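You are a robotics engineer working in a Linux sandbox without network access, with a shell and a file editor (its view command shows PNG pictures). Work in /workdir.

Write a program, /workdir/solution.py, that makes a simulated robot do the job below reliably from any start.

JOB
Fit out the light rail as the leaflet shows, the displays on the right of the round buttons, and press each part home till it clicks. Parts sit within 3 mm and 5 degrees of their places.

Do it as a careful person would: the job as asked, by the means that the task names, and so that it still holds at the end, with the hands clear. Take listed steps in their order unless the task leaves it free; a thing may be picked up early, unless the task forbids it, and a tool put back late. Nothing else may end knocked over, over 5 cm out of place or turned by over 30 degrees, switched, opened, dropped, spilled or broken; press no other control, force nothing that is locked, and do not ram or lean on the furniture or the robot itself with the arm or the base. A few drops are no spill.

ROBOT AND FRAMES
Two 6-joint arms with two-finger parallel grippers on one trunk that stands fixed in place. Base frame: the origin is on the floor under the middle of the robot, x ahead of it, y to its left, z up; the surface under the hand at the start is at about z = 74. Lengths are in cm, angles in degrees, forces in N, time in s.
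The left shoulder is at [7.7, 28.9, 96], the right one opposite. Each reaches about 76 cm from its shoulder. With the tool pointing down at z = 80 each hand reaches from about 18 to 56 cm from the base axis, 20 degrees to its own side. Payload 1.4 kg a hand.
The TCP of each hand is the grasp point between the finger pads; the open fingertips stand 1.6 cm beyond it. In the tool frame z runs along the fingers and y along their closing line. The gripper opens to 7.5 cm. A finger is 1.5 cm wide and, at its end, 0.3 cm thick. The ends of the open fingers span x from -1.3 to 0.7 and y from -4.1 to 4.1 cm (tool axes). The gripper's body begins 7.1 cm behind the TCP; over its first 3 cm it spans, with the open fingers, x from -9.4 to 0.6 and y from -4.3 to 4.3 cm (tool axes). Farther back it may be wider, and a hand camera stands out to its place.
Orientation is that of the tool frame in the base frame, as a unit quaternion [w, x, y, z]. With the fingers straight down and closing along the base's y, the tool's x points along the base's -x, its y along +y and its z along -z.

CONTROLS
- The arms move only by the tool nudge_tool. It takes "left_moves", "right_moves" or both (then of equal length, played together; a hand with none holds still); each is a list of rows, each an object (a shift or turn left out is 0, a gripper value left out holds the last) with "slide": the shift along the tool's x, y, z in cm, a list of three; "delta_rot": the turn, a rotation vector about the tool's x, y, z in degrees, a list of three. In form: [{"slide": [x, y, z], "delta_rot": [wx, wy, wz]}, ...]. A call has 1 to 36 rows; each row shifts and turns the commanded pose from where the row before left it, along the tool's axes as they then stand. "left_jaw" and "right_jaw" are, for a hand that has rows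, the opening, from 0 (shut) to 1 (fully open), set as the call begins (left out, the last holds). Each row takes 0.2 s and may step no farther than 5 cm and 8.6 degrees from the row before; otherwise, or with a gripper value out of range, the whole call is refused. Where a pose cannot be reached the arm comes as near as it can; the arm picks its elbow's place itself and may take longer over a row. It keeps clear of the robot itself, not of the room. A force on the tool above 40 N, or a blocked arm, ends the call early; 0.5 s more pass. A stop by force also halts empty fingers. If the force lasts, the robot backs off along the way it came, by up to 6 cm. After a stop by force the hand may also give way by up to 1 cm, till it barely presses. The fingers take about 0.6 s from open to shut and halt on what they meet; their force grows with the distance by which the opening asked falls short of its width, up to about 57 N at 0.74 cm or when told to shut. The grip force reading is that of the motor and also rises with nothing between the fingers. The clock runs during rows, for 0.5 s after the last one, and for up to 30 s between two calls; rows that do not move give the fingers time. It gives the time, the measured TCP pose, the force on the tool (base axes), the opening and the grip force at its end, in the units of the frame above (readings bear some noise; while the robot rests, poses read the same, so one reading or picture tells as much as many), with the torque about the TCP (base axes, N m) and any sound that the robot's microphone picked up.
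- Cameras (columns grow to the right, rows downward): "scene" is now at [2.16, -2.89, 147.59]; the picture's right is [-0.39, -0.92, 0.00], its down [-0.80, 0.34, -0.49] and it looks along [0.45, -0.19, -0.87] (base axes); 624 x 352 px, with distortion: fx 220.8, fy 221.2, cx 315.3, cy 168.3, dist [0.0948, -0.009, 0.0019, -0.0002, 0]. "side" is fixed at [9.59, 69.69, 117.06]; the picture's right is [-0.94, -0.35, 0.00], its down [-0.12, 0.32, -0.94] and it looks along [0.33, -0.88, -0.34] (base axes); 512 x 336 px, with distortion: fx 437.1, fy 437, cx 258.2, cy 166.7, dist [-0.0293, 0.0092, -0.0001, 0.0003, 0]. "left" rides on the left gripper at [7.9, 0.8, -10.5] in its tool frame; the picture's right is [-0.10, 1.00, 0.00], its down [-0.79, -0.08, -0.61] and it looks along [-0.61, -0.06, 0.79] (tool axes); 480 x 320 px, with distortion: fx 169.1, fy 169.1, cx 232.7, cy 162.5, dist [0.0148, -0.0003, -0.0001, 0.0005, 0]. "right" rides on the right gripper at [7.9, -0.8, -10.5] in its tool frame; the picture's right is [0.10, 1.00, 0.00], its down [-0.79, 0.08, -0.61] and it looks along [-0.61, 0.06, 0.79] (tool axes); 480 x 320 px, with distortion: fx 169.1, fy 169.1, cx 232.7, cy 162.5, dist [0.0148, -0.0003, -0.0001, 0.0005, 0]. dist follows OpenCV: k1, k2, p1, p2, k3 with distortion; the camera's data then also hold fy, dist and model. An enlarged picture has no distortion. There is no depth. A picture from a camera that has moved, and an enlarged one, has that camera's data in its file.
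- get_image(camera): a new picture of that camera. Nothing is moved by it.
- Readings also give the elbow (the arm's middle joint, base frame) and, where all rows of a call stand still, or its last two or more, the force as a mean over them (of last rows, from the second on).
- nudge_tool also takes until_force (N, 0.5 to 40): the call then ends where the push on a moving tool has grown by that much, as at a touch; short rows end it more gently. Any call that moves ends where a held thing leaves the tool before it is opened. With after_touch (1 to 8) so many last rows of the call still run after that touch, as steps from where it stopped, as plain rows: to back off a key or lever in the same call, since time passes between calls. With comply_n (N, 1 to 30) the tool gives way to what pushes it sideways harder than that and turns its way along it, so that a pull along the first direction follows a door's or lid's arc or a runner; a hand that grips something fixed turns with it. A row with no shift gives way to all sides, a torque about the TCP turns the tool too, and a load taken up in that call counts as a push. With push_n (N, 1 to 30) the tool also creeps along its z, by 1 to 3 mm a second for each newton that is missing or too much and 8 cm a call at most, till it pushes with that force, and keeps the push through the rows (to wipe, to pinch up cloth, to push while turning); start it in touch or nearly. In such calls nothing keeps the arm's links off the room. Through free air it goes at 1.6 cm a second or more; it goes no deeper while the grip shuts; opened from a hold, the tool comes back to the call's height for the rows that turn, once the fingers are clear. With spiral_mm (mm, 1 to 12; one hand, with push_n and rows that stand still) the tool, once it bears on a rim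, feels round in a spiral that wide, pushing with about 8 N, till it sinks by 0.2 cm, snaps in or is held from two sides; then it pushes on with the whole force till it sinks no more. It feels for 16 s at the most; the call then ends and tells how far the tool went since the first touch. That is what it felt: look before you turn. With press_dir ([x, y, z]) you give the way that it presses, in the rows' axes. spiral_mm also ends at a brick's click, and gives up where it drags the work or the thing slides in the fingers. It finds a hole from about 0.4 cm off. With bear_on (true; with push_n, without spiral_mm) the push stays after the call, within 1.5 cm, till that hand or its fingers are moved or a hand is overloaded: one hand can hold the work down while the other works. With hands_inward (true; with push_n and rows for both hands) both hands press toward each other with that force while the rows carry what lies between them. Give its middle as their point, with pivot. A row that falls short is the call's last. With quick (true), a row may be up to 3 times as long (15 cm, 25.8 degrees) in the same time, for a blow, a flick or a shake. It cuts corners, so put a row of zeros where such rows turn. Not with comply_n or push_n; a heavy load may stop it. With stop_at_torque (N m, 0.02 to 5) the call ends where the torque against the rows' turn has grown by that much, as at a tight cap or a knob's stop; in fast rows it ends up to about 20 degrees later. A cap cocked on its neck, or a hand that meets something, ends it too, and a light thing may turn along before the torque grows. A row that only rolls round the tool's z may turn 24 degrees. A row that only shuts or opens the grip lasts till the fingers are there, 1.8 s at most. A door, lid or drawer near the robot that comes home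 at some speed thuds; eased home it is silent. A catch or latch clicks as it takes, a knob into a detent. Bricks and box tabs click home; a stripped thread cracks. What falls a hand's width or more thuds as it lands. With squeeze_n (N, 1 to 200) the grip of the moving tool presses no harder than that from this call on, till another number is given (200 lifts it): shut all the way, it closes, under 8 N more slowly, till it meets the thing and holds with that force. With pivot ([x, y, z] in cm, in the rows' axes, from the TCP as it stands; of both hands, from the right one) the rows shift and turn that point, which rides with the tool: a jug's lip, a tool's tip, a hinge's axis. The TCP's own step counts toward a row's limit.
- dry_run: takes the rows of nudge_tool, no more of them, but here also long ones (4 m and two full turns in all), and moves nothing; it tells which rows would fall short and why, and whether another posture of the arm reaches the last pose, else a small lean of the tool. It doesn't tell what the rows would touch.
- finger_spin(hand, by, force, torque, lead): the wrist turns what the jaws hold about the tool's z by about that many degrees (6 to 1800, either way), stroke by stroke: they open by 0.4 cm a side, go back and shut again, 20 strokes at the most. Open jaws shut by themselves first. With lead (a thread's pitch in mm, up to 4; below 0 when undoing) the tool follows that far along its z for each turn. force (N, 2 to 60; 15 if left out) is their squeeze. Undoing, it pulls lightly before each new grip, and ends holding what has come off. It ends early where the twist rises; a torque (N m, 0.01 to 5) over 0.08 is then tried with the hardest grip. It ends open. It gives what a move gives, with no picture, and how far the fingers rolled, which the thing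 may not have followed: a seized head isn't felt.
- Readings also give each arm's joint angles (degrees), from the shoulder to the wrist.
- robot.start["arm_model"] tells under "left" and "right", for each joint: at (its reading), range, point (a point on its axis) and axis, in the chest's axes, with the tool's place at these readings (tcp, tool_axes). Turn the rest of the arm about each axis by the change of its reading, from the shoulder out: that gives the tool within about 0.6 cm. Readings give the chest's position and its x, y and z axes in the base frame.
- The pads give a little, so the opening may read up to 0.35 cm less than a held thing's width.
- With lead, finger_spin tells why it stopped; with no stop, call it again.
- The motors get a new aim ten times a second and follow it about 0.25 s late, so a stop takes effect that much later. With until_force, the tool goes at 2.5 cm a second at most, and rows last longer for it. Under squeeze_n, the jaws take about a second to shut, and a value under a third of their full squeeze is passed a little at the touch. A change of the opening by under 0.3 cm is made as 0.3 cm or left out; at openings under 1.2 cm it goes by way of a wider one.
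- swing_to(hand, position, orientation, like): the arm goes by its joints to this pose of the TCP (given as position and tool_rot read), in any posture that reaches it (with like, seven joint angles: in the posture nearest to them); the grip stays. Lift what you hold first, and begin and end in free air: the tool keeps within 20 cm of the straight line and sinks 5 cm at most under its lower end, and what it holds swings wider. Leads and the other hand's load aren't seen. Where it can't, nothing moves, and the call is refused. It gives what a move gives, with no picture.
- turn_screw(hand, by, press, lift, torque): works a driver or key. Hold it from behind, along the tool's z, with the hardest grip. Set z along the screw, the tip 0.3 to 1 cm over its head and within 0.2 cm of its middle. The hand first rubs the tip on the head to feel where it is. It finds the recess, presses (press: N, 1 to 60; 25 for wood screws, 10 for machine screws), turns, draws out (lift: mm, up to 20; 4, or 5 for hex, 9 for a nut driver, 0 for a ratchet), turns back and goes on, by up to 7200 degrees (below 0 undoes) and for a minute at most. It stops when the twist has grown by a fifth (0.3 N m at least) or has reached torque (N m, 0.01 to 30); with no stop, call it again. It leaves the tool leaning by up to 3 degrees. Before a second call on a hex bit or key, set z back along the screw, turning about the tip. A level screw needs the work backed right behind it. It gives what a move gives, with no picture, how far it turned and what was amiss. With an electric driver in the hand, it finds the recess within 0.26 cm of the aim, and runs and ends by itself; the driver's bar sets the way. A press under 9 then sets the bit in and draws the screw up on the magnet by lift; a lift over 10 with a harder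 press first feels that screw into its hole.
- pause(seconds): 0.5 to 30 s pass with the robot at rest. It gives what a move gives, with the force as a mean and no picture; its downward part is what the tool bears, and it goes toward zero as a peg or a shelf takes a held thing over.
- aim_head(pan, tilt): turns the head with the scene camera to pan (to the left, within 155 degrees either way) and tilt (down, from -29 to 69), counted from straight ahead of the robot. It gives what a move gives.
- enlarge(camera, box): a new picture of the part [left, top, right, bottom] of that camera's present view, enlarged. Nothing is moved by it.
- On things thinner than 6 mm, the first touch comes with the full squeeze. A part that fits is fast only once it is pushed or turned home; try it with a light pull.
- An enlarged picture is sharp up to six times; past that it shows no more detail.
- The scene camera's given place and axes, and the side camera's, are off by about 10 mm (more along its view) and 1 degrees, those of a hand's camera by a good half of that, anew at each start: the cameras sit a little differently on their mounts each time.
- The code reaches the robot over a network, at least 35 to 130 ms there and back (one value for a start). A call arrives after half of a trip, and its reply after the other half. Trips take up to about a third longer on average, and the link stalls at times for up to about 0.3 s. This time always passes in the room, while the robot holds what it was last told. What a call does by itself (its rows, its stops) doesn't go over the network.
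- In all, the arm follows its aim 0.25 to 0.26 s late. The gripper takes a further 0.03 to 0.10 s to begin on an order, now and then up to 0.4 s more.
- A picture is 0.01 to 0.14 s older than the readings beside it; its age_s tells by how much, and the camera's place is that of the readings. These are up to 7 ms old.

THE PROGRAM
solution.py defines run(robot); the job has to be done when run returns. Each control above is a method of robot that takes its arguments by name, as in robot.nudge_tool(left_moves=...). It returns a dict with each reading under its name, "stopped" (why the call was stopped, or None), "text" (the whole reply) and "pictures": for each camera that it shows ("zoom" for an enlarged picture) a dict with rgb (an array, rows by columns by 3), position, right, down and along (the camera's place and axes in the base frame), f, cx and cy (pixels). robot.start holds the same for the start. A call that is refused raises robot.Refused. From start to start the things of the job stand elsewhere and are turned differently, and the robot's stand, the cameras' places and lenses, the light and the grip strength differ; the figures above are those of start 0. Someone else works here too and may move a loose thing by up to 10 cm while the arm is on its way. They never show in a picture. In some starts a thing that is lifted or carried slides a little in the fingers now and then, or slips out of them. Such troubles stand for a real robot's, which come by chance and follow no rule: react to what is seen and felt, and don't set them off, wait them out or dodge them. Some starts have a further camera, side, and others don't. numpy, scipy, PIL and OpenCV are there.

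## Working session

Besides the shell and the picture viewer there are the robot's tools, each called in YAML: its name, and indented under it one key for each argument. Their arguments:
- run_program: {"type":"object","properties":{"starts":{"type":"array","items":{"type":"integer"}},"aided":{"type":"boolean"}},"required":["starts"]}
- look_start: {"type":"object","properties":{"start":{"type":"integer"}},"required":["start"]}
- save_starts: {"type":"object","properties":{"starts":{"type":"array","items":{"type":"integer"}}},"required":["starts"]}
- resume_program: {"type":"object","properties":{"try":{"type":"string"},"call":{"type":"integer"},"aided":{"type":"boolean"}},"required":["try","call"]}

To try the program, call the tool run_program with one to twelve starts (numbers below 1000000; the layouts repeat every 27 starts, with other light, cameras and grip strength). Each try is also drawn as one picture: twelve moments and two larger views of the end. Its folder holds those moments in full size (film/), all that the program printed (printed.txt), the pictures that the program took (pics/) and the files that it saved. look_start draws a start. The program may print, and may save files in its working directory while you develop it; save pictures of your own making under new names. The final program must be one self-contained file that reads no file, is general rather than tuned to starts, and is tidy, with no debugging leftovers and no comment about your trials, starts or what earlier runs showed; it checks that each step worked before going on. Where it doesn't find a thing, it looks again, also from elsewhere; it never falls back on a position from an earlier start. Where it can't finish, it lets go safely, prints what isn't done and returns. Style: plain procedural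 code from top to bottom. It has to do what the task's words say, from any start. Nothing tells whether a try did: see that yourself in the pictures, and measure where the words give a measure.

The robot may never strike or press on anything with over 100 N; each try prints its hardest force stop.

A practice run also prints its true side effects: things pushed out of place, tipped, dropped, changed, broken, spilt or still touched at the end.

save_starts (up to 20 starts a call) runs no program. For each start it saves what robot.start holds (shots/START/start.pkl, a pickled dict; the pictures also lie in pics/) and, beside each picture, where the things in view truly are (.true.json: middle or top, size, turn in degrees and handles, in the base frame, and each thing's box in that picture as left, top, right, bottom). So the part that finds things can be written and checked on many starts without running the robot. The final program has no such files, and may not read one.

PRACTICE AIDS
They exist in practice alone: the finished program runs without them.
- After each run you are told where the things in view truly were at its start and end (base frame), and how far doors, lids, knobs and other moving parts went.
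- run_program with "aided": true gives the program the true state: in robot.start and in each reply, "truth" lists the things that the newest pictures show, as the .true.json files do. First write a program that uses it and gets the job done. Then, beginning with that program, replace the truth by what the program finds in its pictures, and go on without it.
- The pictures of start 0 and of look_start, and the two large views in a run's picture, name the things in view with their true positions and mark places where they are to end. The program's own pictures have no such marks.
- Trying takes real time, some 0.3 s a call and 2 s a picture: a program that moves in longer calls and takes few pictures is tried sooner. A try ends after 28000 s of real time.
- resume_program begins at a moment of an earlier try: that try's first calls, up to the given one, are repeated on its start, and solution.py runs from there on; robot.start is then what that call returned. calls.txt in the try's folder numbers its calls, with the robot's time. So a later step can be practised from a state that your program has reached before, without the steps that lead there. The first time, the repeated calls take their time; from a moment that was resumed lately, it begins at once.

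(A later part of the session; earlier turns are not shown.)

View /workdir/v/a.png

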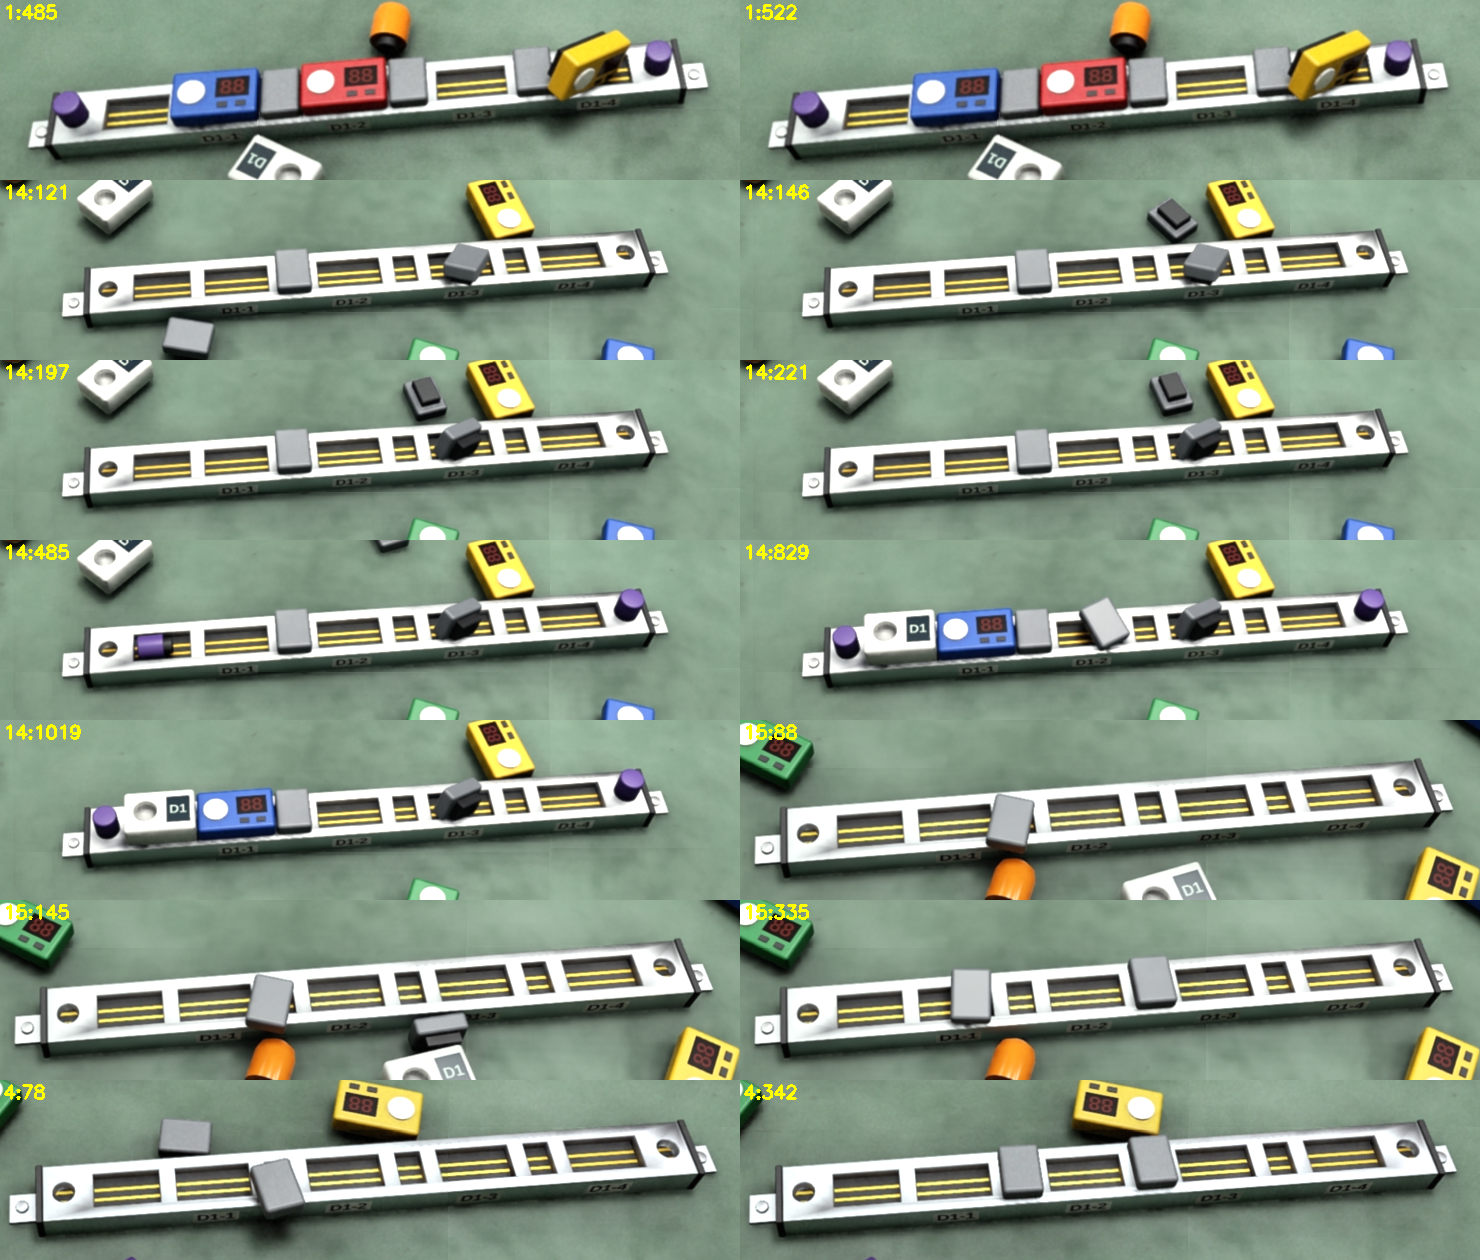

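```bash
cd /workdir && cat src/p1_geom.py src/p2_shapes.py src/p3_pic.py src/p4_fit.py
```

```text
# ---------------------------------------------------------------- rigid motions

def turn(degrees):
    """Rotation matrix of a rotation vector given in degrees."""
    return Rotation.from_rotvec(np.radians(np.array(degrees, float))).as_matrix()


def frame(shift=(0, 0, 0), degrees=(0, 0, 0)):
    pose = np.eye(4)
    pose[:3, :3] = turn(degrees)
    pose[:3, 3] = shift
    return pose


def twist(pose):
    """Shift and rotation vector of a pose, as six numbers."""
    return np.r_[pose[:3, 3], np.degrees(Rotation.from_matrix(pose[:3, :3]).as_rotvec())]


def untwist(six):
    return frame(six[:3], six[3:])


def moved(pose, points):
    return np.asarray(points, float) @ pose[:3, :3].T + pose[:3, 3]


def raised(pose, height):
    return frame((0, 0, height)) @ pose


def heading(vector):
    return np.degrees(np.arctan2(vector[1], vector[0]))


def wrapped(degrees):
    return (degrees + 180) % 360 - 180


def ramp(value, zero, one):
    return np.clip((value - zero) / (one - zero), 0, 1)


def block(low, high, rounding=0.0):
    """Points whose convex hull is a box with rounded edges."""
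    low, high = np.add(low, rounding), np.subtract(high, rounding)
    corners = np.array(list(product(*zip(low, high))), float)
    if not rounding:
        return corners
    ways = np.array([w for w in product((-2, -1, 0, 1, 2), repeat=3) if max(map(abs, w)) == 2], float)
    ways /= norm(ways, axis=1, keepdims=True)
    middle = (low + high) / 2
    return np.array([c + rounding * w for c in corners for w in ways if np.all(w * (c - middle) >= 0)])


def lathe(profile, x=0.0, y=0.0):
    """Points whose convex hull is a body of revolution with this (radius, z) profile."""
    angles = np.linspace(0, 2 * np.pi, 36, endpoint=False)
    return np.array([(x + r * np.cos(a), y + r * np.sin(a), z) for r, z in profile for a in angles])


# ---------------------------------------------------------------- the rail and its parts
# A part's frame has its origin where the body meets the plug, z up and x toward the display.
# The rail's frame has its origin in the left hole at the top face, and x along the rail.

TABLE = 74.0
RAIL_HEIGHT = 2.4
RAIL_SPAN = 45.85
PLUG = 0.8
POCKETS = [(4.7, 4.96)] + [(11.15 + 4.95 * k, 1.95 if k % 2 else 5.55) for k in range(6)] + [(40.88, 5.61)]
RAIL = {
    "name": "rail", "low": np.array([-2.0, -2.29, -RAIL_HEIGHT]), "high": np.array([RAIL_SPAN + 2.0, 2.29, 0.0]),
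    "marks": [(block((x - size / 2, -1.39, 0), (x + size / 2, 1.39, 0)), ("dark", "grey")) for x, size in POCKETS]
             + [(lathe([(0.83, 0)], x), ("dark", "grey")) for x in (0, RAIL_SPAN)]}
SOCKET = frame((-1.2, 0, 2.4))
LEAFLET = {"name": "leaflet", "low": np.array([-21.0, -1.0, 0]), "high": np.array([21.0, 1.5, 30.0])}
LEAFLET_STAND = {"name": "leaflet's stand", "low": np.array([-19.0, 6, 0]), "high": np.array([19.0, 19.5, 10])}
DECK = {"name": "robot's deck", "low": np.array([-30.0, -46, 80]), "high": np.array([17.5, 46, 90.5])}
LEAFLET_LEAN = frame(degrees=(-28, 0, 0))


def box_shape(name, colour, length, height, marks):
    low, high = np.array([-length / 2, -2.0, 0]), np.array([length / 2, 2.0, height])
    return {"name": name, "colour": colour, "round": False, "low": low, "high": high, "marks": marks,
            "body": block(low, high, 0.3), "plug": block((0.6 - length / 2, -1.3, -PLUG), (length / 2 - 0.6, 1.3, 0))}


def module_shape(colour):
    button, display = lathe([(1.03, 1.7), (1.03, 1.83)], -1.7), block((0.1, -0.6, 1.72), (2.7, 1.2, 1.72))
    return box_shape(colour + " module", colour, 6.6, 1.7, [(button, (None, colour)), (display, (None, colour))])


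def round_shape(name, colour, profile, plug_profile):
    body = lathe(profile)
    return {"name": name, "colour": colour, "round": True, "low": body.min(axis=0), "high": body.max(axis=0),
            "marks": [], "body": body, "plug": lathe(plug_profile)}


MODULES = [module_shape(colour) for colour in ("blue", "red", "yellow", "green")]
CONTROLLER = box_shape("zone controller", "white", 6.0, 2.4,
                       [(lathe([(1.02, 2.4)], -1.2), ("dark", "grey")),
                        (block((0.6, -1.3, 2.4), (2.6, 1.3, 2.4)), ("dark", "grey"))])
# A cover's glossy rim mirrors the mat, so its top looks a little smaller than it is.
COVER_TOP = block((-1.39, -1.89, 1.31), (1.39, 1.89, 1.31))
COVER = box_shape("blank cover", "grey", 3.0, 1.4, [(COVER_TOP, ("grey", "dark"))])
COVER["body"] = np.vstack([COVER["body"][COVER["body"][:, 2] < 0.5], COVER_TOP])
TERMINATOR = round_shape("end terminator", "purple", [(1.05, 0), (1.05, 2.1), (0.95, 2.2)],
                         [(0.73, 0), (0.73, -0.7), (0.63, -0.8)])
BEACON = round_shape("beacon", "orange", [(1.55, 0), (1.55, 2.55), (1.3, 3.25), (0.65, 3.6)],
                     [(0.92, 0), (0.92, -0.6), (0.82, -0.7)])


# ---------------------------------------------------------------- pictures and colours

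HUES = {"red": (-22, 22), "purple": (42, 85), "blue": (100, 160), "green": (192, 240),
        "yellow": (-100, -71), "orange": (-77, -30)}
MAT_CHROMA = np.array([-0.16, -0.14])
QUARTER_TURN = np.array([[0, -1], [1, 0]])


def chroma(rgb):
    level = np.log(rgb + 4)
    return level[..., 0] - level[..., 1], level[..., 2] - level[..., 1]


def white_balance(mat_pixels):
    """Channel gains that give these pixels of the mat their known tint."""
    red, blue = chroma(mat_pixels.astype(np.float32))
    gains = np.exp(MAT_CHROMA - [np.median(red), np.median(blue)])
    return np.array([gains[0], 1, gains[1]], np.float32)


def likeness(rgb, colour):
    """How much each white-balanced pixel looks like the colour, from 0 to 1."""
    red, blue = chroma(rgb)
    lit = ramp(rgb.max(axis=-1), 12, 26)
    if colour in HUES:
        low, high = HUES[colour]
        off = np.abs(wrapped(np.degrees(np.arctan2(blue, red)) - (low + high) / 2))
        weak, strong = (0.36, 0.52) if colour == "green" else (0.2, 0.4)
        without_glare = np.hypot(red, blue) * (1 + 0.45 * ramp(rgb.max(axis=-1), 140, 190))
        return lit * ramp(off, (high - low) / 2 + 3, (high - low) / 2 - 3) * ramp(without_glare, weak, strong)
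    if colour == "mat":
        return ramp(np.hypot(red - MAT_CHROMA[0], blue - MAT_CHROMA[1]), 0.14, 0.08)
    neutral = ramp(red + blue, -0.21, -0.11) * ramp(np.hypot(red, blue), 0.32, 0.2)
    return neutral * (ramp(rgb.max(axis=-1), 75, 45) if colour == "black" else lit)


def camera_pose(picture):
    pose = frame(picture["position"])
    axes = np.array([picture["right"], picture["down"], picture["along"]], float).T
    pose[:3, :3] = Rotation.from_matrix(axes).as_matrix()
    return pose


def make_view(picture, pose, gains):
    """An undistorted, white-balanced picture with its lens matrix and its camera's pose."""
    lens = np.array([[picture["f"], 0, picture["cx"]], [0, picture.get("fy", picture["f"]), picture["cy"]], [0, 0, 1.0]])
    lens[:2, 2] -= 0.5
    rgb = np.ascontiguousarray(picture["rgb"]).astype(np.float32)
    filled = np.ones(rgb.shape[:2], np.uint8)
    if picture.get("dist") is not None:
        rgb, filled = (cv2.undistort(image, lens, np.array(picture["dist"], float)) for image in (rgb, filled))
    return {"rgb": cv2.GaussianBlur(rgb, (0, 0), 0.7) * gains, "lens": lens, "pose": pose,
            "hidden": cv2.dilate(1 - filled, np.ones((5, 5), np.uint8))}


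def project(view, points):
    """Pixels and depths of points."""
    local = moved(inv(view["pose"]), points)
    depth = local[..., 2]
    return (local / np.maximum(depth, 0.5)[..., None]) @ view["lens"][:2].T, depth


def rays(view, pixels):
    pixels = np.asarray(pixels, float)
    ones = np.ones(pixels.shape[:-1] + (1,))
    return np.concatenate([pixels, ones], axis=-1) @ inv(view["lens"]).T @ view["pose"][:3, :3].T


def on_level(view, pixels, z):
    """Where the pixels' rays meet the horizontal plane at z."""
    ways, eye = rays(view, pixels), view["pose"][:3, 3]
    return eye + ways * ((z - eye[2]) / np.minimum(ways[..., 2], -1e-3))[..., None]


def sample(image, pixels):
    """Interpolated values of an image at a two-dimensional array of pixels."""
    return cv2.remap(image, pixels.astype(np.float32), None, cv2.INTER_LINEAR, borderMode=cv2.BORDER_REPLICATE)


def paint(mask, pixels, value=1, grow=0):
    """Fill the convex hull of the pixels, widened by grow."""
    hull = cv2.convexHull(np.round(np.clip(pixels, -5000, 5000) * 8).astype(np.int32))
    cv2.fillConvexPoly(mask, hull, value, cv2.LINE_8, 3)
    if grow >= 1:
        cv2.polylines(mask, [hull], True, value, int(2 * grow), cv2.LINE_8, 3)


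def in_sight(view, pixels, border=3):
    height, width = view["hidden"].shape
    column, row = np.round(np.clip(pixels, -1, 9999)).astype(int).T
    inside = (column >= border) & (column < width - border) & (row >= border) & (row < height - border)
    return inside & (view["hidden"][row.clip(0, height - 1), column.clip(0, width - 1)] == 0)


def outline(view, cloud, spacing=5.0):
    """Evenly spaced points on a convex cloud's silhouette, and their outward normals in the picture."""
    pixels, depth = project(view, cloud)
    ring = cv2.convexHull(pixels.astype(np.float32), returnPoints=False).ravel()
    if depth.min() < 2 or len(ring) < 3:
        return np.zeros((0, 3)), np.zeros((0, 2))
    ahead = np.roll(ring, -1)
    sides = pixels[ahead] - pixels[ring]
    lengths = norm(sides, axis=1) + 1e-9
    ends = np.cumsum(lengths)
    count = int(np.clip(ends[-1] / spacing, 12, 160))
    along = (np.arange(count) + 0.5) * ends[-1] / count
    side = np.searchsorted(ends, along)
    left = ((ends[side] - along) / lengths[side])[:, None]
    normals = sides[side] @ QUARTER_TURN / lengths[side, None]
    return left * cloud[ring[side]] + (1 - left) * cloud[ahead[side]], normals


def darkness(rgb):
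    return ramp(rgb.max(axis=-1), 36, 20)


def find_edges(view, pixels, normals, kind, reach):
    """Offset along each normal of the likeliest edge of this kind, its strength, and whether the spot is lit.

    A kind is the colour inside and the colour outside the edge; None stands for any other.
    Only sharp steps count, so that shading and soft shadows are passed over.
    """
    offsets = np.arange(-reach - 6, reach + 7)
    lines = pixels[:, None] + offsets[None, :, None] * normals[:, None]
    across = (normals @ QUARTER_TURN)[:, None]
    rgb = sum(sample(view["rgb"], lines + k * across) for k in (-2, -1, 0, 1, 2)) / 5
    lit = rgb[:, np.abs(offsets) <= 3].max(axis=(1, 2)) > 50
    inner, outer = (rgb[:, 2:-8] + rgb[:, 3:-7]) / 2, (rgb[:, 7:-3] + rgb[:, 8:-2]) / 2
    slope = rgb[:, 2:] - rgb[:, :-2]
    level = slope.mean(axis=2)
    size = np.hypot(level, 2.5 * norm(slope - level[..., None], axis=2))
    step = np.maximum(size[:, 4:-4] - 0.8 * np.minimum(size[:, :-8], size[:, 8:]), 0)
    contrast = outer[..., 1] / (inner[..., 1] + 2)
    if kind[0] == "dark":
        score = np.maximum(level[:, 4:-4], 0) * likeness(outer, "grey") * ramp(outer[..., 2] / (inner[..., 2] + 4), 1.1, 1.6)
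    elif kind[1] == "dark":
        score = np.maximum(-level[:, 4:-4], 0) * likeness(inner, "grey")
    elif kind[0] is None:
        score = step * np.maximum(likeness(outer, kind[1]) - likeness(inner, kind[1]), 0)
    else:
        inside, outside = np.maximum(likeness(inner, kind[0]), darkness(inner)), likeness(outer, kind[0])
        if kind[0] not in HUES:
            outside = 0.8 * outside * ramp(contrast, 2.0, 1.2)
        score = step * inside * (1 - np.maximum(outside, 0.6 * darkness(outer) * (contrast < 1)))
    offsets = offsets[5:-5]
    best = np.argmax((score * np.exp(-0.5 * (offsets / reach) ** 2))[:, 1:-1], axis=1) + 1
    before, peak, after = (size[np.arange(len(best)), best + 4 + k] for k in (-1, 0, 1))
    shift = np.clip(0.5 * (before - after) / np.minimum(before - 2 * peak + after, -1e-6), -1, 1)
    return offsets[best] + shift, ramp(score[np.arange(len(best)), best], 2, 9), lit


# ---------------------------------------------------------------- fitting shapes to pictures

def curve_normals(view, points, tangents, outward):
    """Normals in the picture of a curve in space, signed like the outward direction."""
    pixels = project(view, points)[0]
    normals = (project(view, points + 0.01 * tangents)[0] - pixels) @ QUARTER_TURN
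    normals /= norm(normals, axis=1, keepdims=True) + 1e-12
    return normals * np.sign(((project(view, points + 0.01 * outward)[0] - pixels) * normals).sum(axis=1))[:, None]


def shape_edges(view, shape, pose):
    """The shape's edges that face the camera, each as points, normals and kind."""
    eye = moved(inv(pose), view["pose"][:3, 3])
    axes = pose[:3, :3].T
    edges = []
    for cloud, kind in shape["marks"]:
        if eye[2] - cloud[0, 2] > 0.2 * norm(eye - cloud.mean(axis=0)):
            points, normals = outline(view, moved(pose, cloud))
            side_height = ((project(view, points - axes[2])[0] - project(view, points)[0]) * normals).sum(axis=1)
            keep = (side_height > 4) | (cloud is not COVER_TOP)
            edges.append((points[keep], normals[keep], kind))
    if shape is RAIL:
        for side in (-1, 1):
            points = moved(pose, [(x, side * shape["high"][1], 0) for x in np.arange(0, RAIL_SPAN, 0.5)])
            edges.append((points, curve_normals(view, points, axes[0], side * axes[1]), ("white", None)))
        return edges
    body, plug = moved(pose, shape["body"]), moved(pose, shape["plug"])
    for cloud, other, colour in ((body, plug, shape["colour"]), (plug, body, "black")):
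        points, normals = outline(view, cloud)
        covered = np.zeros_like(view["hidden"])
        if (colour == "black") == (eye[2] > 0):
            paint(covered, project(view, other)[0], grow=3)
        keep = in_sight({"hidden": covered}, project(view, points)[0])
        edges.append((points[keep], normals[keep], (colour, None)))
    return edges


def behind(view, points, shape, pose, margin=0.15):
    """Which points the thing's bounding box hides from the camera."""
    eye = moved(inv(pose), view["pose"][:3, 3])
    ways = moved(inv(pose), points) - eye + 1e-9
    first, second = (shape["low"] - [margin, margin, 0] - eye) / ways, (shape["high"] + margin - eye) / ways
    enter, leave = np.minimum(first, second).max(axis=-1), np.maximum(first, second).min(axis=-1)
    return (enter < leave) & (enter < 1) & (leave > 0)


def match_edges(view, things, blockers, reach):
    """Points on the things' visible edges, each with normal, matching pixel, strength, light, noise and search span."""
    found = []
    for index, (shape, pose) in enumerate(things):
        others = [thing for thing in things[:index] + things[index + 1:] if thing[0] is not RAIL]
        for points, normals, kind in shape_edges(view, shape, pose):
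            pixels, depth = project(view, points)
            keep = in_sight(view, pixels) & (depth > 2)
            for other in others + list(blockers):
                if keep.any():
                    keep &= ~behind(view, points, *other)
            if keep.any():
                scale = view["lens"][0, 0] / depth[keep]
                span = max(2, round(reach * np.median(scale)))
                offsets, strength, lit = find_edges(view, pixels[keep], normals[keep], kind, span)
                found.append(np.c_[points[keep], normals[keep], pixels[keep] + offsets[:, None] * normals[keep],
                                   strength, lit, np.hypot(0.4, 0.025 * scale), np.full(len(scale), span)])
    return np.vstack(found) if found else np.zeros((0, 11))


def edge_misses(view, matches, motion):
    """How far, in pixels along its normal, each moved model point lies from its match."""
    return ((project(view, moved(motion, matches[:, :3]))[0] - matches[:, 5:7]) * matches[:, 3:5]).sum(axis=1)


def fit_edges(views, things, pivot, spread, reaches, blockers=(), start=None):
    """Move the things together until their edges lie on the pictures' edges.

    spread says how far they are expected to shift and turn about the pivot frame; reaches are the
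    search distances in cm, round by round. Returns the motion, the share and number of edge points
    that agree with it, and the information that the pictures give about its twist.
    """
    def motion(six):
        return pivot @ untwist(six) @ inv(pivot)

    six = np.zeros(6) if start is None else twist(inv(pivot) @ start @ pivot)
    prior = np.diag(1 / np.square(spread))
    for reach in reaches:
        before = motion(six)
        matches = [match_edges(view, [(shape, before @ pose) for shape, pose in things], blockers, reach) for view in views]
        strength, lit, noise, span = np.vstack(matches)[:, 7:].T

        def misses(guess):
            return np.concatenate([edge_misses(*pair, motion(guess) @ inv(before)) for pair in zip(views, matches)])

        slopes = np.array([misses(six + 0.01 * way) - misses(six) for way in np.eye(6)]).T / 0.01
        for softness in (0.6, 0.4, 0.25, 0.15, 0.15):
            miss = misses(six)
            weight = strength / (1 + (miss / np.maximum(softness * span, noise)) ** 2) ** 2 / (4 * noise ** 2)
            information = slopes.T @ (slopes * weight[:, None])
            six = six - np.linalg.solve(information + prior, slopes.T @ (weight * miss) + prior @ six)
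    agree = (np.abs(misses(six)) < 2.5 * noise) & (strength > 0.3)
    against = np.where(lit, 1, 0.2)[~agree].sum()
    return {"motion": motion(six), "share": agree.sum() / (agree.sum() + against + 1), "count": agree.sum(),
            "information": information}


def search_bright(view, shine, probes, weights, pivot, spread, tries):
    """Random search for the motion that puts probes of positive weight where a map is bright and the others off it."""
    shine = np.where(view["hidden"], 0, shine).astype(np.float32)
    shine[[0, -1]] = shine[:, [0, -1]] = 0
    chance = np.random.default_rng(0)
    local = moved(inv(pivot), probes)
    best = np.zeros((1, 6))
    for width, count in ((1, tries), (0.3, 2000), (0.12, 2000), (0.05, 2000), (0.02, 2000), (0.01, 1000)):
        sixes = best[chance.integers(len(best), size=count)] + width * chance.normal(size=(count, 6)) * spread
        sixes, scores = np.vstack([best, sixes]), []
        for some in np.array_split(sixes, len(sixes) // 2000 + 1):
            points = moved(pivot, local @ turn(some[:, 3:]).transpose(0, 2, 1) + some[:, None, :3])
            scores.append(sample(shine, project(view, points)[0]) @ weights)
        scores = np.concatenate(scores) * np.exp(-0.004 * np.square(sixes / spread).sum(axis=1))
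        best = sixes[np.argsort(-scores)[:25]]
    return pivot @ untwist(best[0]) @ inv(pivot)


def search_rail(view, guess, pivot, spread, tries):
    """The motion that lays the empty rail's bright top and dark pockets on the picture."""
    grid = np.array([(x, y, 0.0) for x in np.arange(-4.1, RAIL_SPAN + 4.3, 0.7) for y in (-3.2, -1.8, 0, 1.8, 3.2)])
    sunk = np.zeros(len(grid), bool)
    for x, size in POCKETS + [(0, 1.6), (RAIL_SPAN, 1.6)]:
        sunk |= (np.abs(grid[:, 0] - x) < size / 2) & (grid[:, 1] == 0)
    weights = np.where(np.abs(grid[:, 1]) > 3, -1.0, np.where(sunk, -1.0, np.where(grid[:, 1] == 0, 3.0, 1.0)))
    beyond = np.abs(grid[:, 0] - RAIL_SPAN / 2) > RAIL_SPAN / 2 + 1.6
    weights[beyond] = np.where(grid[beyond, 1] == 0, 0, -2)
    shine = cv2.GaussianBlur(view["rgb"][..., 2] * likeness(view["rgb"], "grey"), (0, 0), 1.0)
    return search_bright(view, shine - 0.3 * np.percentile(shine, 99.5), moved(guess, grid), weights, pivot, spread, tries)
```

```bash
cd /workdir && cat src/p5_find.py src/p6_arm.py src/p7_hand.py
```

```text
# ---------------------------------------------------------------- finding loose parts

PATCH_SCALE = 8


def resting_poses(shape):
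    """The ways in which a part can rest on a level face at the origin, the usual one first."""
    if shape["round"]:
        tilts = [(0, 90), (0, 0), (180, 0)]
    elif shape is COVER:
        tilts = [(0, 0), (180, 0), (90, 0), (0, 90), (46, 0), (0, 49)]
    else:
        tilts = [(0, 0), (180, 0), (90, 0), (-90, 0), (0, 90), (0, -90), (46, 0), (-46, 0)]
    poses = [frame(degrees=(*tilt, 0)) for tilt in tilts]
    return [frame((*-middle(shape, pose)[:2], -lowest(shape, pose))) @ pose for pose in poses]


def twins(shape, pose):
    """The poses that look the same as this one."""
    step = 15 if shape["round"] else 180 if shape is COVER else 360
    return np.array([pose @ frame(degrees=(0, 0, spin)) for spin in range(0, 360, step)])


def nearest_twin(shape, pose, other):
    spin = heading((inv(pose) @ other)[:, 0])
    return pose @ frame(degrees=(0, 0, spin if shape["round"] else 180 * round(spin / 180) if shape is COVER else 0))


def middle(shape, pose):
    return moved(pose, (shape["low"] + shape["high"]) / 2)


def lowest(shape, pose):
    return moved(pose, np.vstack([shape["body"], shape["plug"]]))[:, 2].min()


def without(view, things, margin=0.3):
    """The view with these things masked out."""
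    height, width = view["hidden"].shape
    pixels = np.dstack(np.meshgrid(np.arange(1, width + 1, 3), np.arange(1, height + 1, 3)))
    far = view["pose"][:3, 3] + 300 * rays(view, pixels)
    covered = np.zeros(pixels.shape[:2], bool)
    for shape, pose in things:
        covered |= behind(view, far, shape, pose, margin)
    return dict(view, hidden=view["hidden"] | covered.repeat(3, axis=0).repeat(3, axis=1)[:height, :width])


def patch(view, centre, radius):
    """The square around a point, resampled to PATCH_SCALE pixels a centimetre."""
    (column, row), depth = project(view, centre)
    zoom, half = PATCH_SCALE * max(depth, 3) / view["lens"][0, 0], round(PATCH_SCALE * radius)
    warp = np.array([[zoom, 0, half - zoom * column], [0, zoom, half - zoom * row], [0, 0, 1]])
    rgb = cv2.GaussianBlur(view["rgb"], (0, 0), 0.4 / zoom) if zoom < 0.5 else view["rgb"]
    size = (2 * half + 1, 2 * half + 1)
    return dict(view, lens=warp @ view["lens"], rgb=cv2.warpAffine(rgb, warp[:2], size),
                hidden=cv2.warpAffine(view["hidden"], warp[:2], size, flags=cv2.INTER_NEAREST, borderValue=1))


def sketch(view, shape, pose):
    """A picture of labels: 1 where the part's body is, 2 its upper face, 3 its button and 4 what is black."""
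    labels = np.zeros(view["hidden"].shape, np.uint8)
    eye = moved(inv(pose), view["pose"][:3, 3])
    heights = shape["body"] @ pose[2, :3]
    layers = [(shape["body"], 1), (shape["body"][heights > heights.max() - 0.3], 2)]
    layers.insert(2 * (eye[2] < 0), (shape["plug"], 4))
    if eye[2] > shape["high"][2] and len(shape["marks"]) == 2:
        layers += [(shape["marks"][0][0], 1 if shape is CONTROLLER else 3), (shape["marks"][1][0], 5)]
    for cloud, label in layers:
        paint(labels, project(view, moved(pose, cloud))[0], label)
    return labels


def edge_directions(image, faint):
    """Two maps that hold cosine and sine of twice each edge's direction, faded where it is faint."""
    across, down = (cv2.Sobel(image, cv2.CV_32F, *order, scale=0.125) for order in ((1, 0), (0, 1)))
    energy = (across ** 2 + down ** 2).sum(axis=2) + faint ** 2
    return [(across ** 2 - down ** 2).sum(axis=2) / energy, (2 * across * down).sum(axis=2) / energy]


def templates(labels):
    """What is compared with the maps of evidence: each label's area, and the edges."""
    faces = np.dstack([labels > 0, labels > 2]).astype(np.float32)
    edges = edge_directions(cv2.GaussianBlur(faces, (0, 0), 0.8), 0.2)
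    return [np.float32(labels == label) for label in range(1, 6)] + [2.5 * edge for edge in edges]


def evidence(view, shape):
    """For each label of sketch, how much each pixel speaks for (1) or against (-1) it; and the sharp edges."""
    rgb, seen = view["rgb"], view["hidden"] == 0
    mat = (likeness(rgb, "mat") > 0.5) & seen
    brightness = rgb[..., 1] / (np.percentile(rgb[..., 1][mat], 60) if mat.any() else 100)
    colour, dark = likeness(rgb, shape["colour"]), darkness(rgb)
    neutral = ramp(sum(chroma(rgb)), -0.21, -0.11) * (1 - dark)
    if shape["colour"] in HUES:
        neutral = neutral * (1 - colour)
        side = top = np.maximum(colour, 0.5 * dark)
    else:
        side = np.maximum(colour * ramp(brightness, *((0.2, 0.5) if shape is CONTROLLER else (1.8, 1.3))), 0.5 * dark)
        top = colour * (ramp(brightness, 0.8, 1.2) if shape is CONTROLLER else
                        ramp(brightness, 2.0, 1.6) * ramp(brightness, 0.15, 0.55))
    shares = [side, top, neutral * ramp(brightness, 0.7, 1.3), neutral * (0.45 + 0.55 * ramp(brightness, 1.0, 0.7)) + 0.6 * dark,
              0.3 + 0.7 * (neutral * ramp(brightness, 1.4, 0.8) + dark)]
    sharp = np.log(rgb + 15) - cv2.GaussianBlur(np.log(rgb + 15), (0, 0), 2.5) * 0.8
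    return [np.float32(layer * seen) for layer in [2 * share - 1 for share in shares] + edge_directions(sharp, 0.06)]


def match_part(view, shape, centre, radius, rests):
    """The resting poses within radius of centre that fit the picture best, each with its score and quality."""
    near = patch(view, centre, radius + 5)
    maps, pixel, border = evidence(near, shape), project(near, centre)[0], round(PATCH_SCALE * radius)
    results = []
    for way, rest in enumerate(rests):
        height = TABLE + middle(shape, rest)[2]
        spot = on_level(near, pixel, height)
        for yaw in range(0, 1 if shape["round"] and abs(rest[2, 2]) > 0.9 else 360, 12):
            pose = frame((*spot[:2], TABLE), (0, 0, yaw)) @ rest
            labels = sketch(near, shape, pose)[border:-border, border:-border]
            scores = sum(cv2.matchTemplate(*pair, cv2.TM_CCORR) for pair in zip(maps, templates(labels)))
            _, score, _, corner = cv2.minMaxLoc(scores)
            shift = on_level(near, pixel + corner - border, height) - spot
            results.append((score * (0.85 if way else 1), frame(shift) @ pose))
    best = []
    for score, pose in sorted(results, key=lambda result: -result[0]):
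        if len(best) == 5 or score <= 0 or (best and score < 0.7 * best[0]["score"]):
            break
        if all(norm(twist(inv(other["pose"]) @ nearest_twin(shape, pose, other["pose"]))[3:]) > 30 for other in best):
            labels = sketch(near, shape, pose)
            around = (cv2.dilate(labels, np.ones((9, 9), np.uint8)) > 0) & (labels == 0)
            seen = max(((labels > 0) & (near["hidden"] == 0)).sum(), (labels > 0).sum() / 2)
            inside = sum(maps[label - 1][labels == label].sum() for label in range(1, 6)) / seen
            best.append({"score": score, "pose": pose, "quality": inside - (maps[1][around] > 0.3).mean()})
    return best


def locate_part(view, shape, centre, radius, others, slack, tumbled):
    """Pose and edge agreement of a resting part near centre, or None.

    slack allows for an error in the camera's height; a tumbled part may rest on any of its faces.
    """
    masked, rests = without(patch(view, centre, radius + 7), others), resting_poses(shape)[:None if tumbled else 1]
    found = match_part(masked, shape, centre, radius, rests)
    if found and norm(middle(shape, found[0]["pose"]) - centre) > 0.07 * norm(view["pose"][:3, 3] - centre):
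        found = match_part(masked, shape, middle(shape, found[0]["pose"]), 1, rests)
    spread = np.array([0.5, 0.5, slack, 1.5 * slack, 1.5 * slack, 8])
    for match in found:
        rough = middle(shape, match["pose"])
        fit = fit_edges([view], [(shape, match["pose"])], frame(rough), spread, (0.4, 0.25, 0.15), others)
        match.update(pose=fit["motion"] @ match["pose"], share=fit["share"], score=match["score"] * (0.2 + fit["share"]))
        if shape is COVER:  # Its dim outline tells its distance no better than the table's height does.
            seen = middle(shape, match["pose"])
            match["pose"][:3, 3] += 0.7 * (on_level(view, project(view, seen)[0], rough[2]) - seen)
    found = [match for match in found if match["quality"] > 0.15 and match["share"] > 0.4]
    return max(found, key=lambda match: match["score"], default=None)


def find_parts(view, shape, others, area, tumbled):
    """All loose parts of this shape in the masked area of a picture, the clearest first."""
    mask = (cv2.blur(likeness(view["rgb"], shape["colour"]), (3, 3)) > 0.5) & area
    count, _, stats, centres = cv2.connectedComponentsWithStats(np.uint8(mask))
    found = []
    for label in range(1, count):
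        centre = on_level(view, centres[label], TABLE + 1.7)
        size = stats[label, cv2.CC_STAT_AREA] * (project(view, centre)[1] / view["lens"][0, 0]) ** 2
        if (1.2 if shape["round"] else 2.5) < size < 70:
            match = locate_part(view, shape, centre, 3, others, 0.02, tumbled)
            if match:
                found.append(match)
    distinct = []
    for match in sorted(found, key=lambda match: -match["quality"] - match["share"]):
        if all(norm(middle(shape, match["pose"]) - middle(shape, other["pose"])) > 2 for other in distinct):
            distinct.append(match)
    return distinct


# ---------------------------------------------------------------- the arms' geometry
# Joint angles here are azimuth, shoulder, elbow, wrist pitch, wrist yaw and roll, alike for both arms.

SIDES = {"left": 1, "right": -1}
UPPER_ARM, FOREARM, ELBOW_OFFSET = 26.4, np.hypot(24.5, 6.0), np.degrees(np.arctan2(6.0, 24.5))
WRIST_LINK, WRIST_TO_TCP = 7.4, np.array([4.4, 0, 16.63])
LONGEST_STRETCH = UPPER_ARM + FOREARM - 0.3  # With a straighter elbow the force readings run wild.
JOINT_LOW = np.array([-110, -30, 0, -88, -88, -118])
JOINT_HIGH = np.array([110, 118, 160, 88, 88, 118])
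DOWN = frame(degrees=(0, 180, 0))
MASSES = [(1, 1.5, (0, 0, 13)), (2, 1.0, (12, 0, 5)), (3, 0.45, (4, 0, -5)), (4, 0.4, (0, 0, -1)), (6, 0.7, (-3.5, 0, -9))]
WORK_CENTRE = np.array([45.0, 0, TABLE + RAIL_HEIGHT])
ERROR_MEANS = np.r_[np.zeros(12), 0, 0.04, 0.1, 0.5, 0.9, 0, np.zeros(6)]
ERROR_SPREADS = np.r_[[2] * 3, 0.3, 0.3, 1.5, 2, 2, 2, 3, 2.5, 2.5, 0.01, 0.1, 0.15, 0.5, 0.6, 0.6, [0.1] * 3, [0.4] * 3]


def arm_base(hand):
    return np.array([6.0, 30.0 * SIDES[hand], 96.0])


def link_frames(hand, joints):
    """The frames after each joint, and last the tool's."""
    azimuth, shoulder, elbow, pitch, yaw, roll = joints
    steps = [frame(arm_base(hand), (0, 0, azimuth)), frame((2, 0, 0), (0, shoulder, 0)),
             frame((0, 0, UPPER_ARM), (0, elbow - 90, 0)), frame((24.5, 0, 6), (0, pitch - 90, 0)),
             frame((0, 0, -WRIST_LINK), (yaw, 0, 0)), frame(degrees=(0, 0, roll)), DOWN @ frame(WRIST_TO_TCP)]
    return list(accumulate(steps, np.matmul))


def solve_joints(hand, tools, zeros=0):
    """Joint angles for tool poses, and the degrees to spare before a limit (below 0: out of reach)."""
    axes = tools[..., :3, :3]
    wrist = tools[..., :3, 3] - axes @ WRIST_TO_TCP - arm_base(hand)
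    azimuth = np.arctan2(wrist[..., 1], wrist[..., 0])
    cos, sin = np.cos(azimuth)[..., None], np.sin(azimuth)[..., None]
    upright = axes @ DOWN[:3, :3]
    ahead = cos * upright[..., 0, :] + sin * upright[..., 1, :]
    aside = cos * upright[..., 1, :] - sin * upright[..., 0, :]
    lean = np.arctan2(ahead[..., 2], upright[..., 2, 2])
    yaw, roll = -np.arcsin(aside[..., 2].clip(-1, 1)), np.arctan2(aside[..., 0], aside[..., 1])
    out = np.hypot(wrist[..., 0], wrist[..., 1]) - 2 + WRIST_LINK * np.sin(lean)
    up = wrist[..., 2] + WRIST_LINK * np.cos(lean)
    stretch = np.hypot(out, up)
    bend = np.arccos((np.clip(stretch, 2, LONGEST_STRETCH) ** 2 - UPPER_ARM ** 2 - FOREARM ** 2) / (2 * UPPER_ARM * FOREARM))
    shoulder = np.arctan2(out, up) - np.arctan2(FOREARM * np.sin(bend), UPPER_ARM + FOREARM * np.cos(bend))
    joints = np.degrees(np.stack([azimuth, shoulder, bend, lean + np.pi - shoulder - bend, yaw, roll], axis=-1))
    joints = wrapped(joints + [0, 0, ELBOW_OFFSET, -ELBOW_OFFSET, 0, 0] - zeros)
    spare = np.minimum(joints - JOINT_LOW, JOINT_HIGH - joints) * [1, 1, 0.5, 1, 1, 1]
    return joints, np.minimum(spare.min(axis=-1), 8 * (LONGEST_STRETCH - stretch))


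def joint_loads(hand, joints):
    """Torque of the arm's own weight on each joint, in N m."""
    links = link_frames(hand, joints)
    weights = [(link, moved(links[link], centre), [0, 0, -0.0981 * mass]) for link, mass, centre in MASSES]
    return np.array([sum(np.cross(centre - links[joint][:3, 3], weight) for link, centre, weight in weights if link >= joint)
                     @ links[joint][:3, axis] for joint, axis in enumerate((2, 1, 1, 1, 0, 2))])


def posture(hand, read):
    """What bent_pose needs to know of a tool pose as it is read."""
    joints = solve_joints(hand, read)[0]
    return hand, joints, joint_loads(hand, joints), inv(link_frames(hand, joints)[-1]) @ read


def stand_error(errors):
    return frame(WORK_CENTRE + errors[:3], errors[3:6]) @ frame(-WORK_CENTRE)


def bent_pose(errors, hand, joints, loads, rest):
    """Where the tool truly is, given the errors of the stand, the joints' zeros, their give and the flange."""
    bent = joints + errors[6:12] + errors[12:18] * loads
    return stand_error(errors) @ link_frames(hand, bent)[-1] @ rest @ untwist(errors[18:])


# ---------------------------------------------------------------- the hand in its own camera

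OPENING = 7.5
FINGERTIP = np.array([0.6, 0.15, 1.5])


def finger_clouds(opening):
    """Convex clouds, in the tool frame, that cover the fingers and the gripper's body."""
    def slab(z, back, thick):
        return block((back, opening / 2, z), (0.7, opening / 2 + thick, z))

    finger = [np.vstack([slab(1.6, -1.3, 0.35), slab(-1.5, -3.6, 1.1)]),
              np.vstack([slab(-1.5, -3.6, 1.1), slab(-5.0, -9.0, 2.8), slab(-7.1, -9.4, 2.8)])]
    return [cloud * [1, side, 1] for cloud in finger for side in (-1, 1)] + [block((-9.4, -4.6, -10.5), (0.7, 4.6, -6.2))]


def hide_hand(view, tool, opening):
    for cloud in finger_clouds(opening):
        paint(view["hidden"], project(view, moved(tool, cloud))[0], grow=2 + view["lens"][0, 0] / 150)


def find_fingertips(views):
    """The two open fingertips' pixels, from pictures in which only the background differs."""
    light = np.max([view["rgb"].max(axis=2) / np.median(view["rgb"][..., 1]) for view in views], axis=0)
    dark = cv2.morphologyEx((light < 0.55).astype(np.uint8), cv2.MORPH_OPEN, np.ones((3, 3), np.uint8))
    _, labels, stats, _ = cv2.connectedComponentsWithStats(dark)
    fingers = sorted(set(labels[-1]) - {0}, key=lambda label: -stats[label, cv2.CC_STAT_AREA])[:2]
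    tips = []
    for label in fingers:
        rows, columns = np.nonzero(labels == label)
        tips.append((columns[rows < rows.min() + 3].mean(), rows.min() - 0.5))
    return np.array(sorted(tips))


def fit_mount(view, mount, tips):
    """The camera's pose in the tool frame that puts the fingertips on these pixels."""
    ends = (FINGERTIP + [0, OPENING / 2, 0]) * [[1, -1, 1], [1, 1, 1]]

    def misses(six):
        return np.r_[(project(dict(view, pose=mount @ untwist(six)), ends)[0] - tips).ravel() / 0.5,
                     six / [0.3, 0.3, 0.6, 0.35, 0.35, 0.35]]

    return mount @ untwist(least_squares(misses, np.zeros(6)).x)


def hand_spheres(opening):
    """Centres and radii, in the tool frame, of spheres that fill the fingers, gripper, camera and wrist."""
    spheres = [(8.7, 0, -11.5, 2.6), (4, 0, -11, 1.8), (-4.4, 0, -11, 4.2), (-4.4, 0, -16.6, 4.5), (-4.4, 0, -23, 5)]
    spheres += [(x, y, -7.8, 2.2) for x in (-7.7, -4.4, -1.1) for y in (-2.8, 0, 2.8)]
    for z, back, radius in ((1.4, -1.3, 0.2), (0.6, -1.9, 0.28), (-0.4, -2.7, 0.4), (-1.5, -3.6, 0.55),
                            (-3.2, -6.4, 0.95), (-5.0, -9.2, 1.4)):
        spheres += [(x, side * (opening / 2 + radius), z, radius)
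                    for x in np.linspace(back + radius, 0.7 - radius, 4) for side in (-1, 1)]
    return np.array(spheres)


def part_spheres(shape, pose):
    points = moved(pose, block(shape["low"] - [0, 0, PLUG], shape["high"]))
    points = np.vstack([points, (points[:4] + points[4:]) / 2])
    return np.c_[points, np.zeros(len(points))]


def clearance(tools, spheres, things, floor=TABLE):
    """For each tool pose, the least gap between the spheres and the things or the floor."""
    centres = spheres[:, :3] @ tools[:, :3, :3].transpose(0, 2, 1) + tools[:, None, :3, 3]
    gaps = centres[..., 2] - floor
    for shape, pose in things:
        local = moved(inv(pose), centres.reshape(-1, 3)).reshape(centres.shape)
        gaps = np.minimum(gaps, norm(local - local.clip(shape["low"], shape["high"]), axis=-1))
    return (gaps - spheres[:, 3]).min(axis=1)
```

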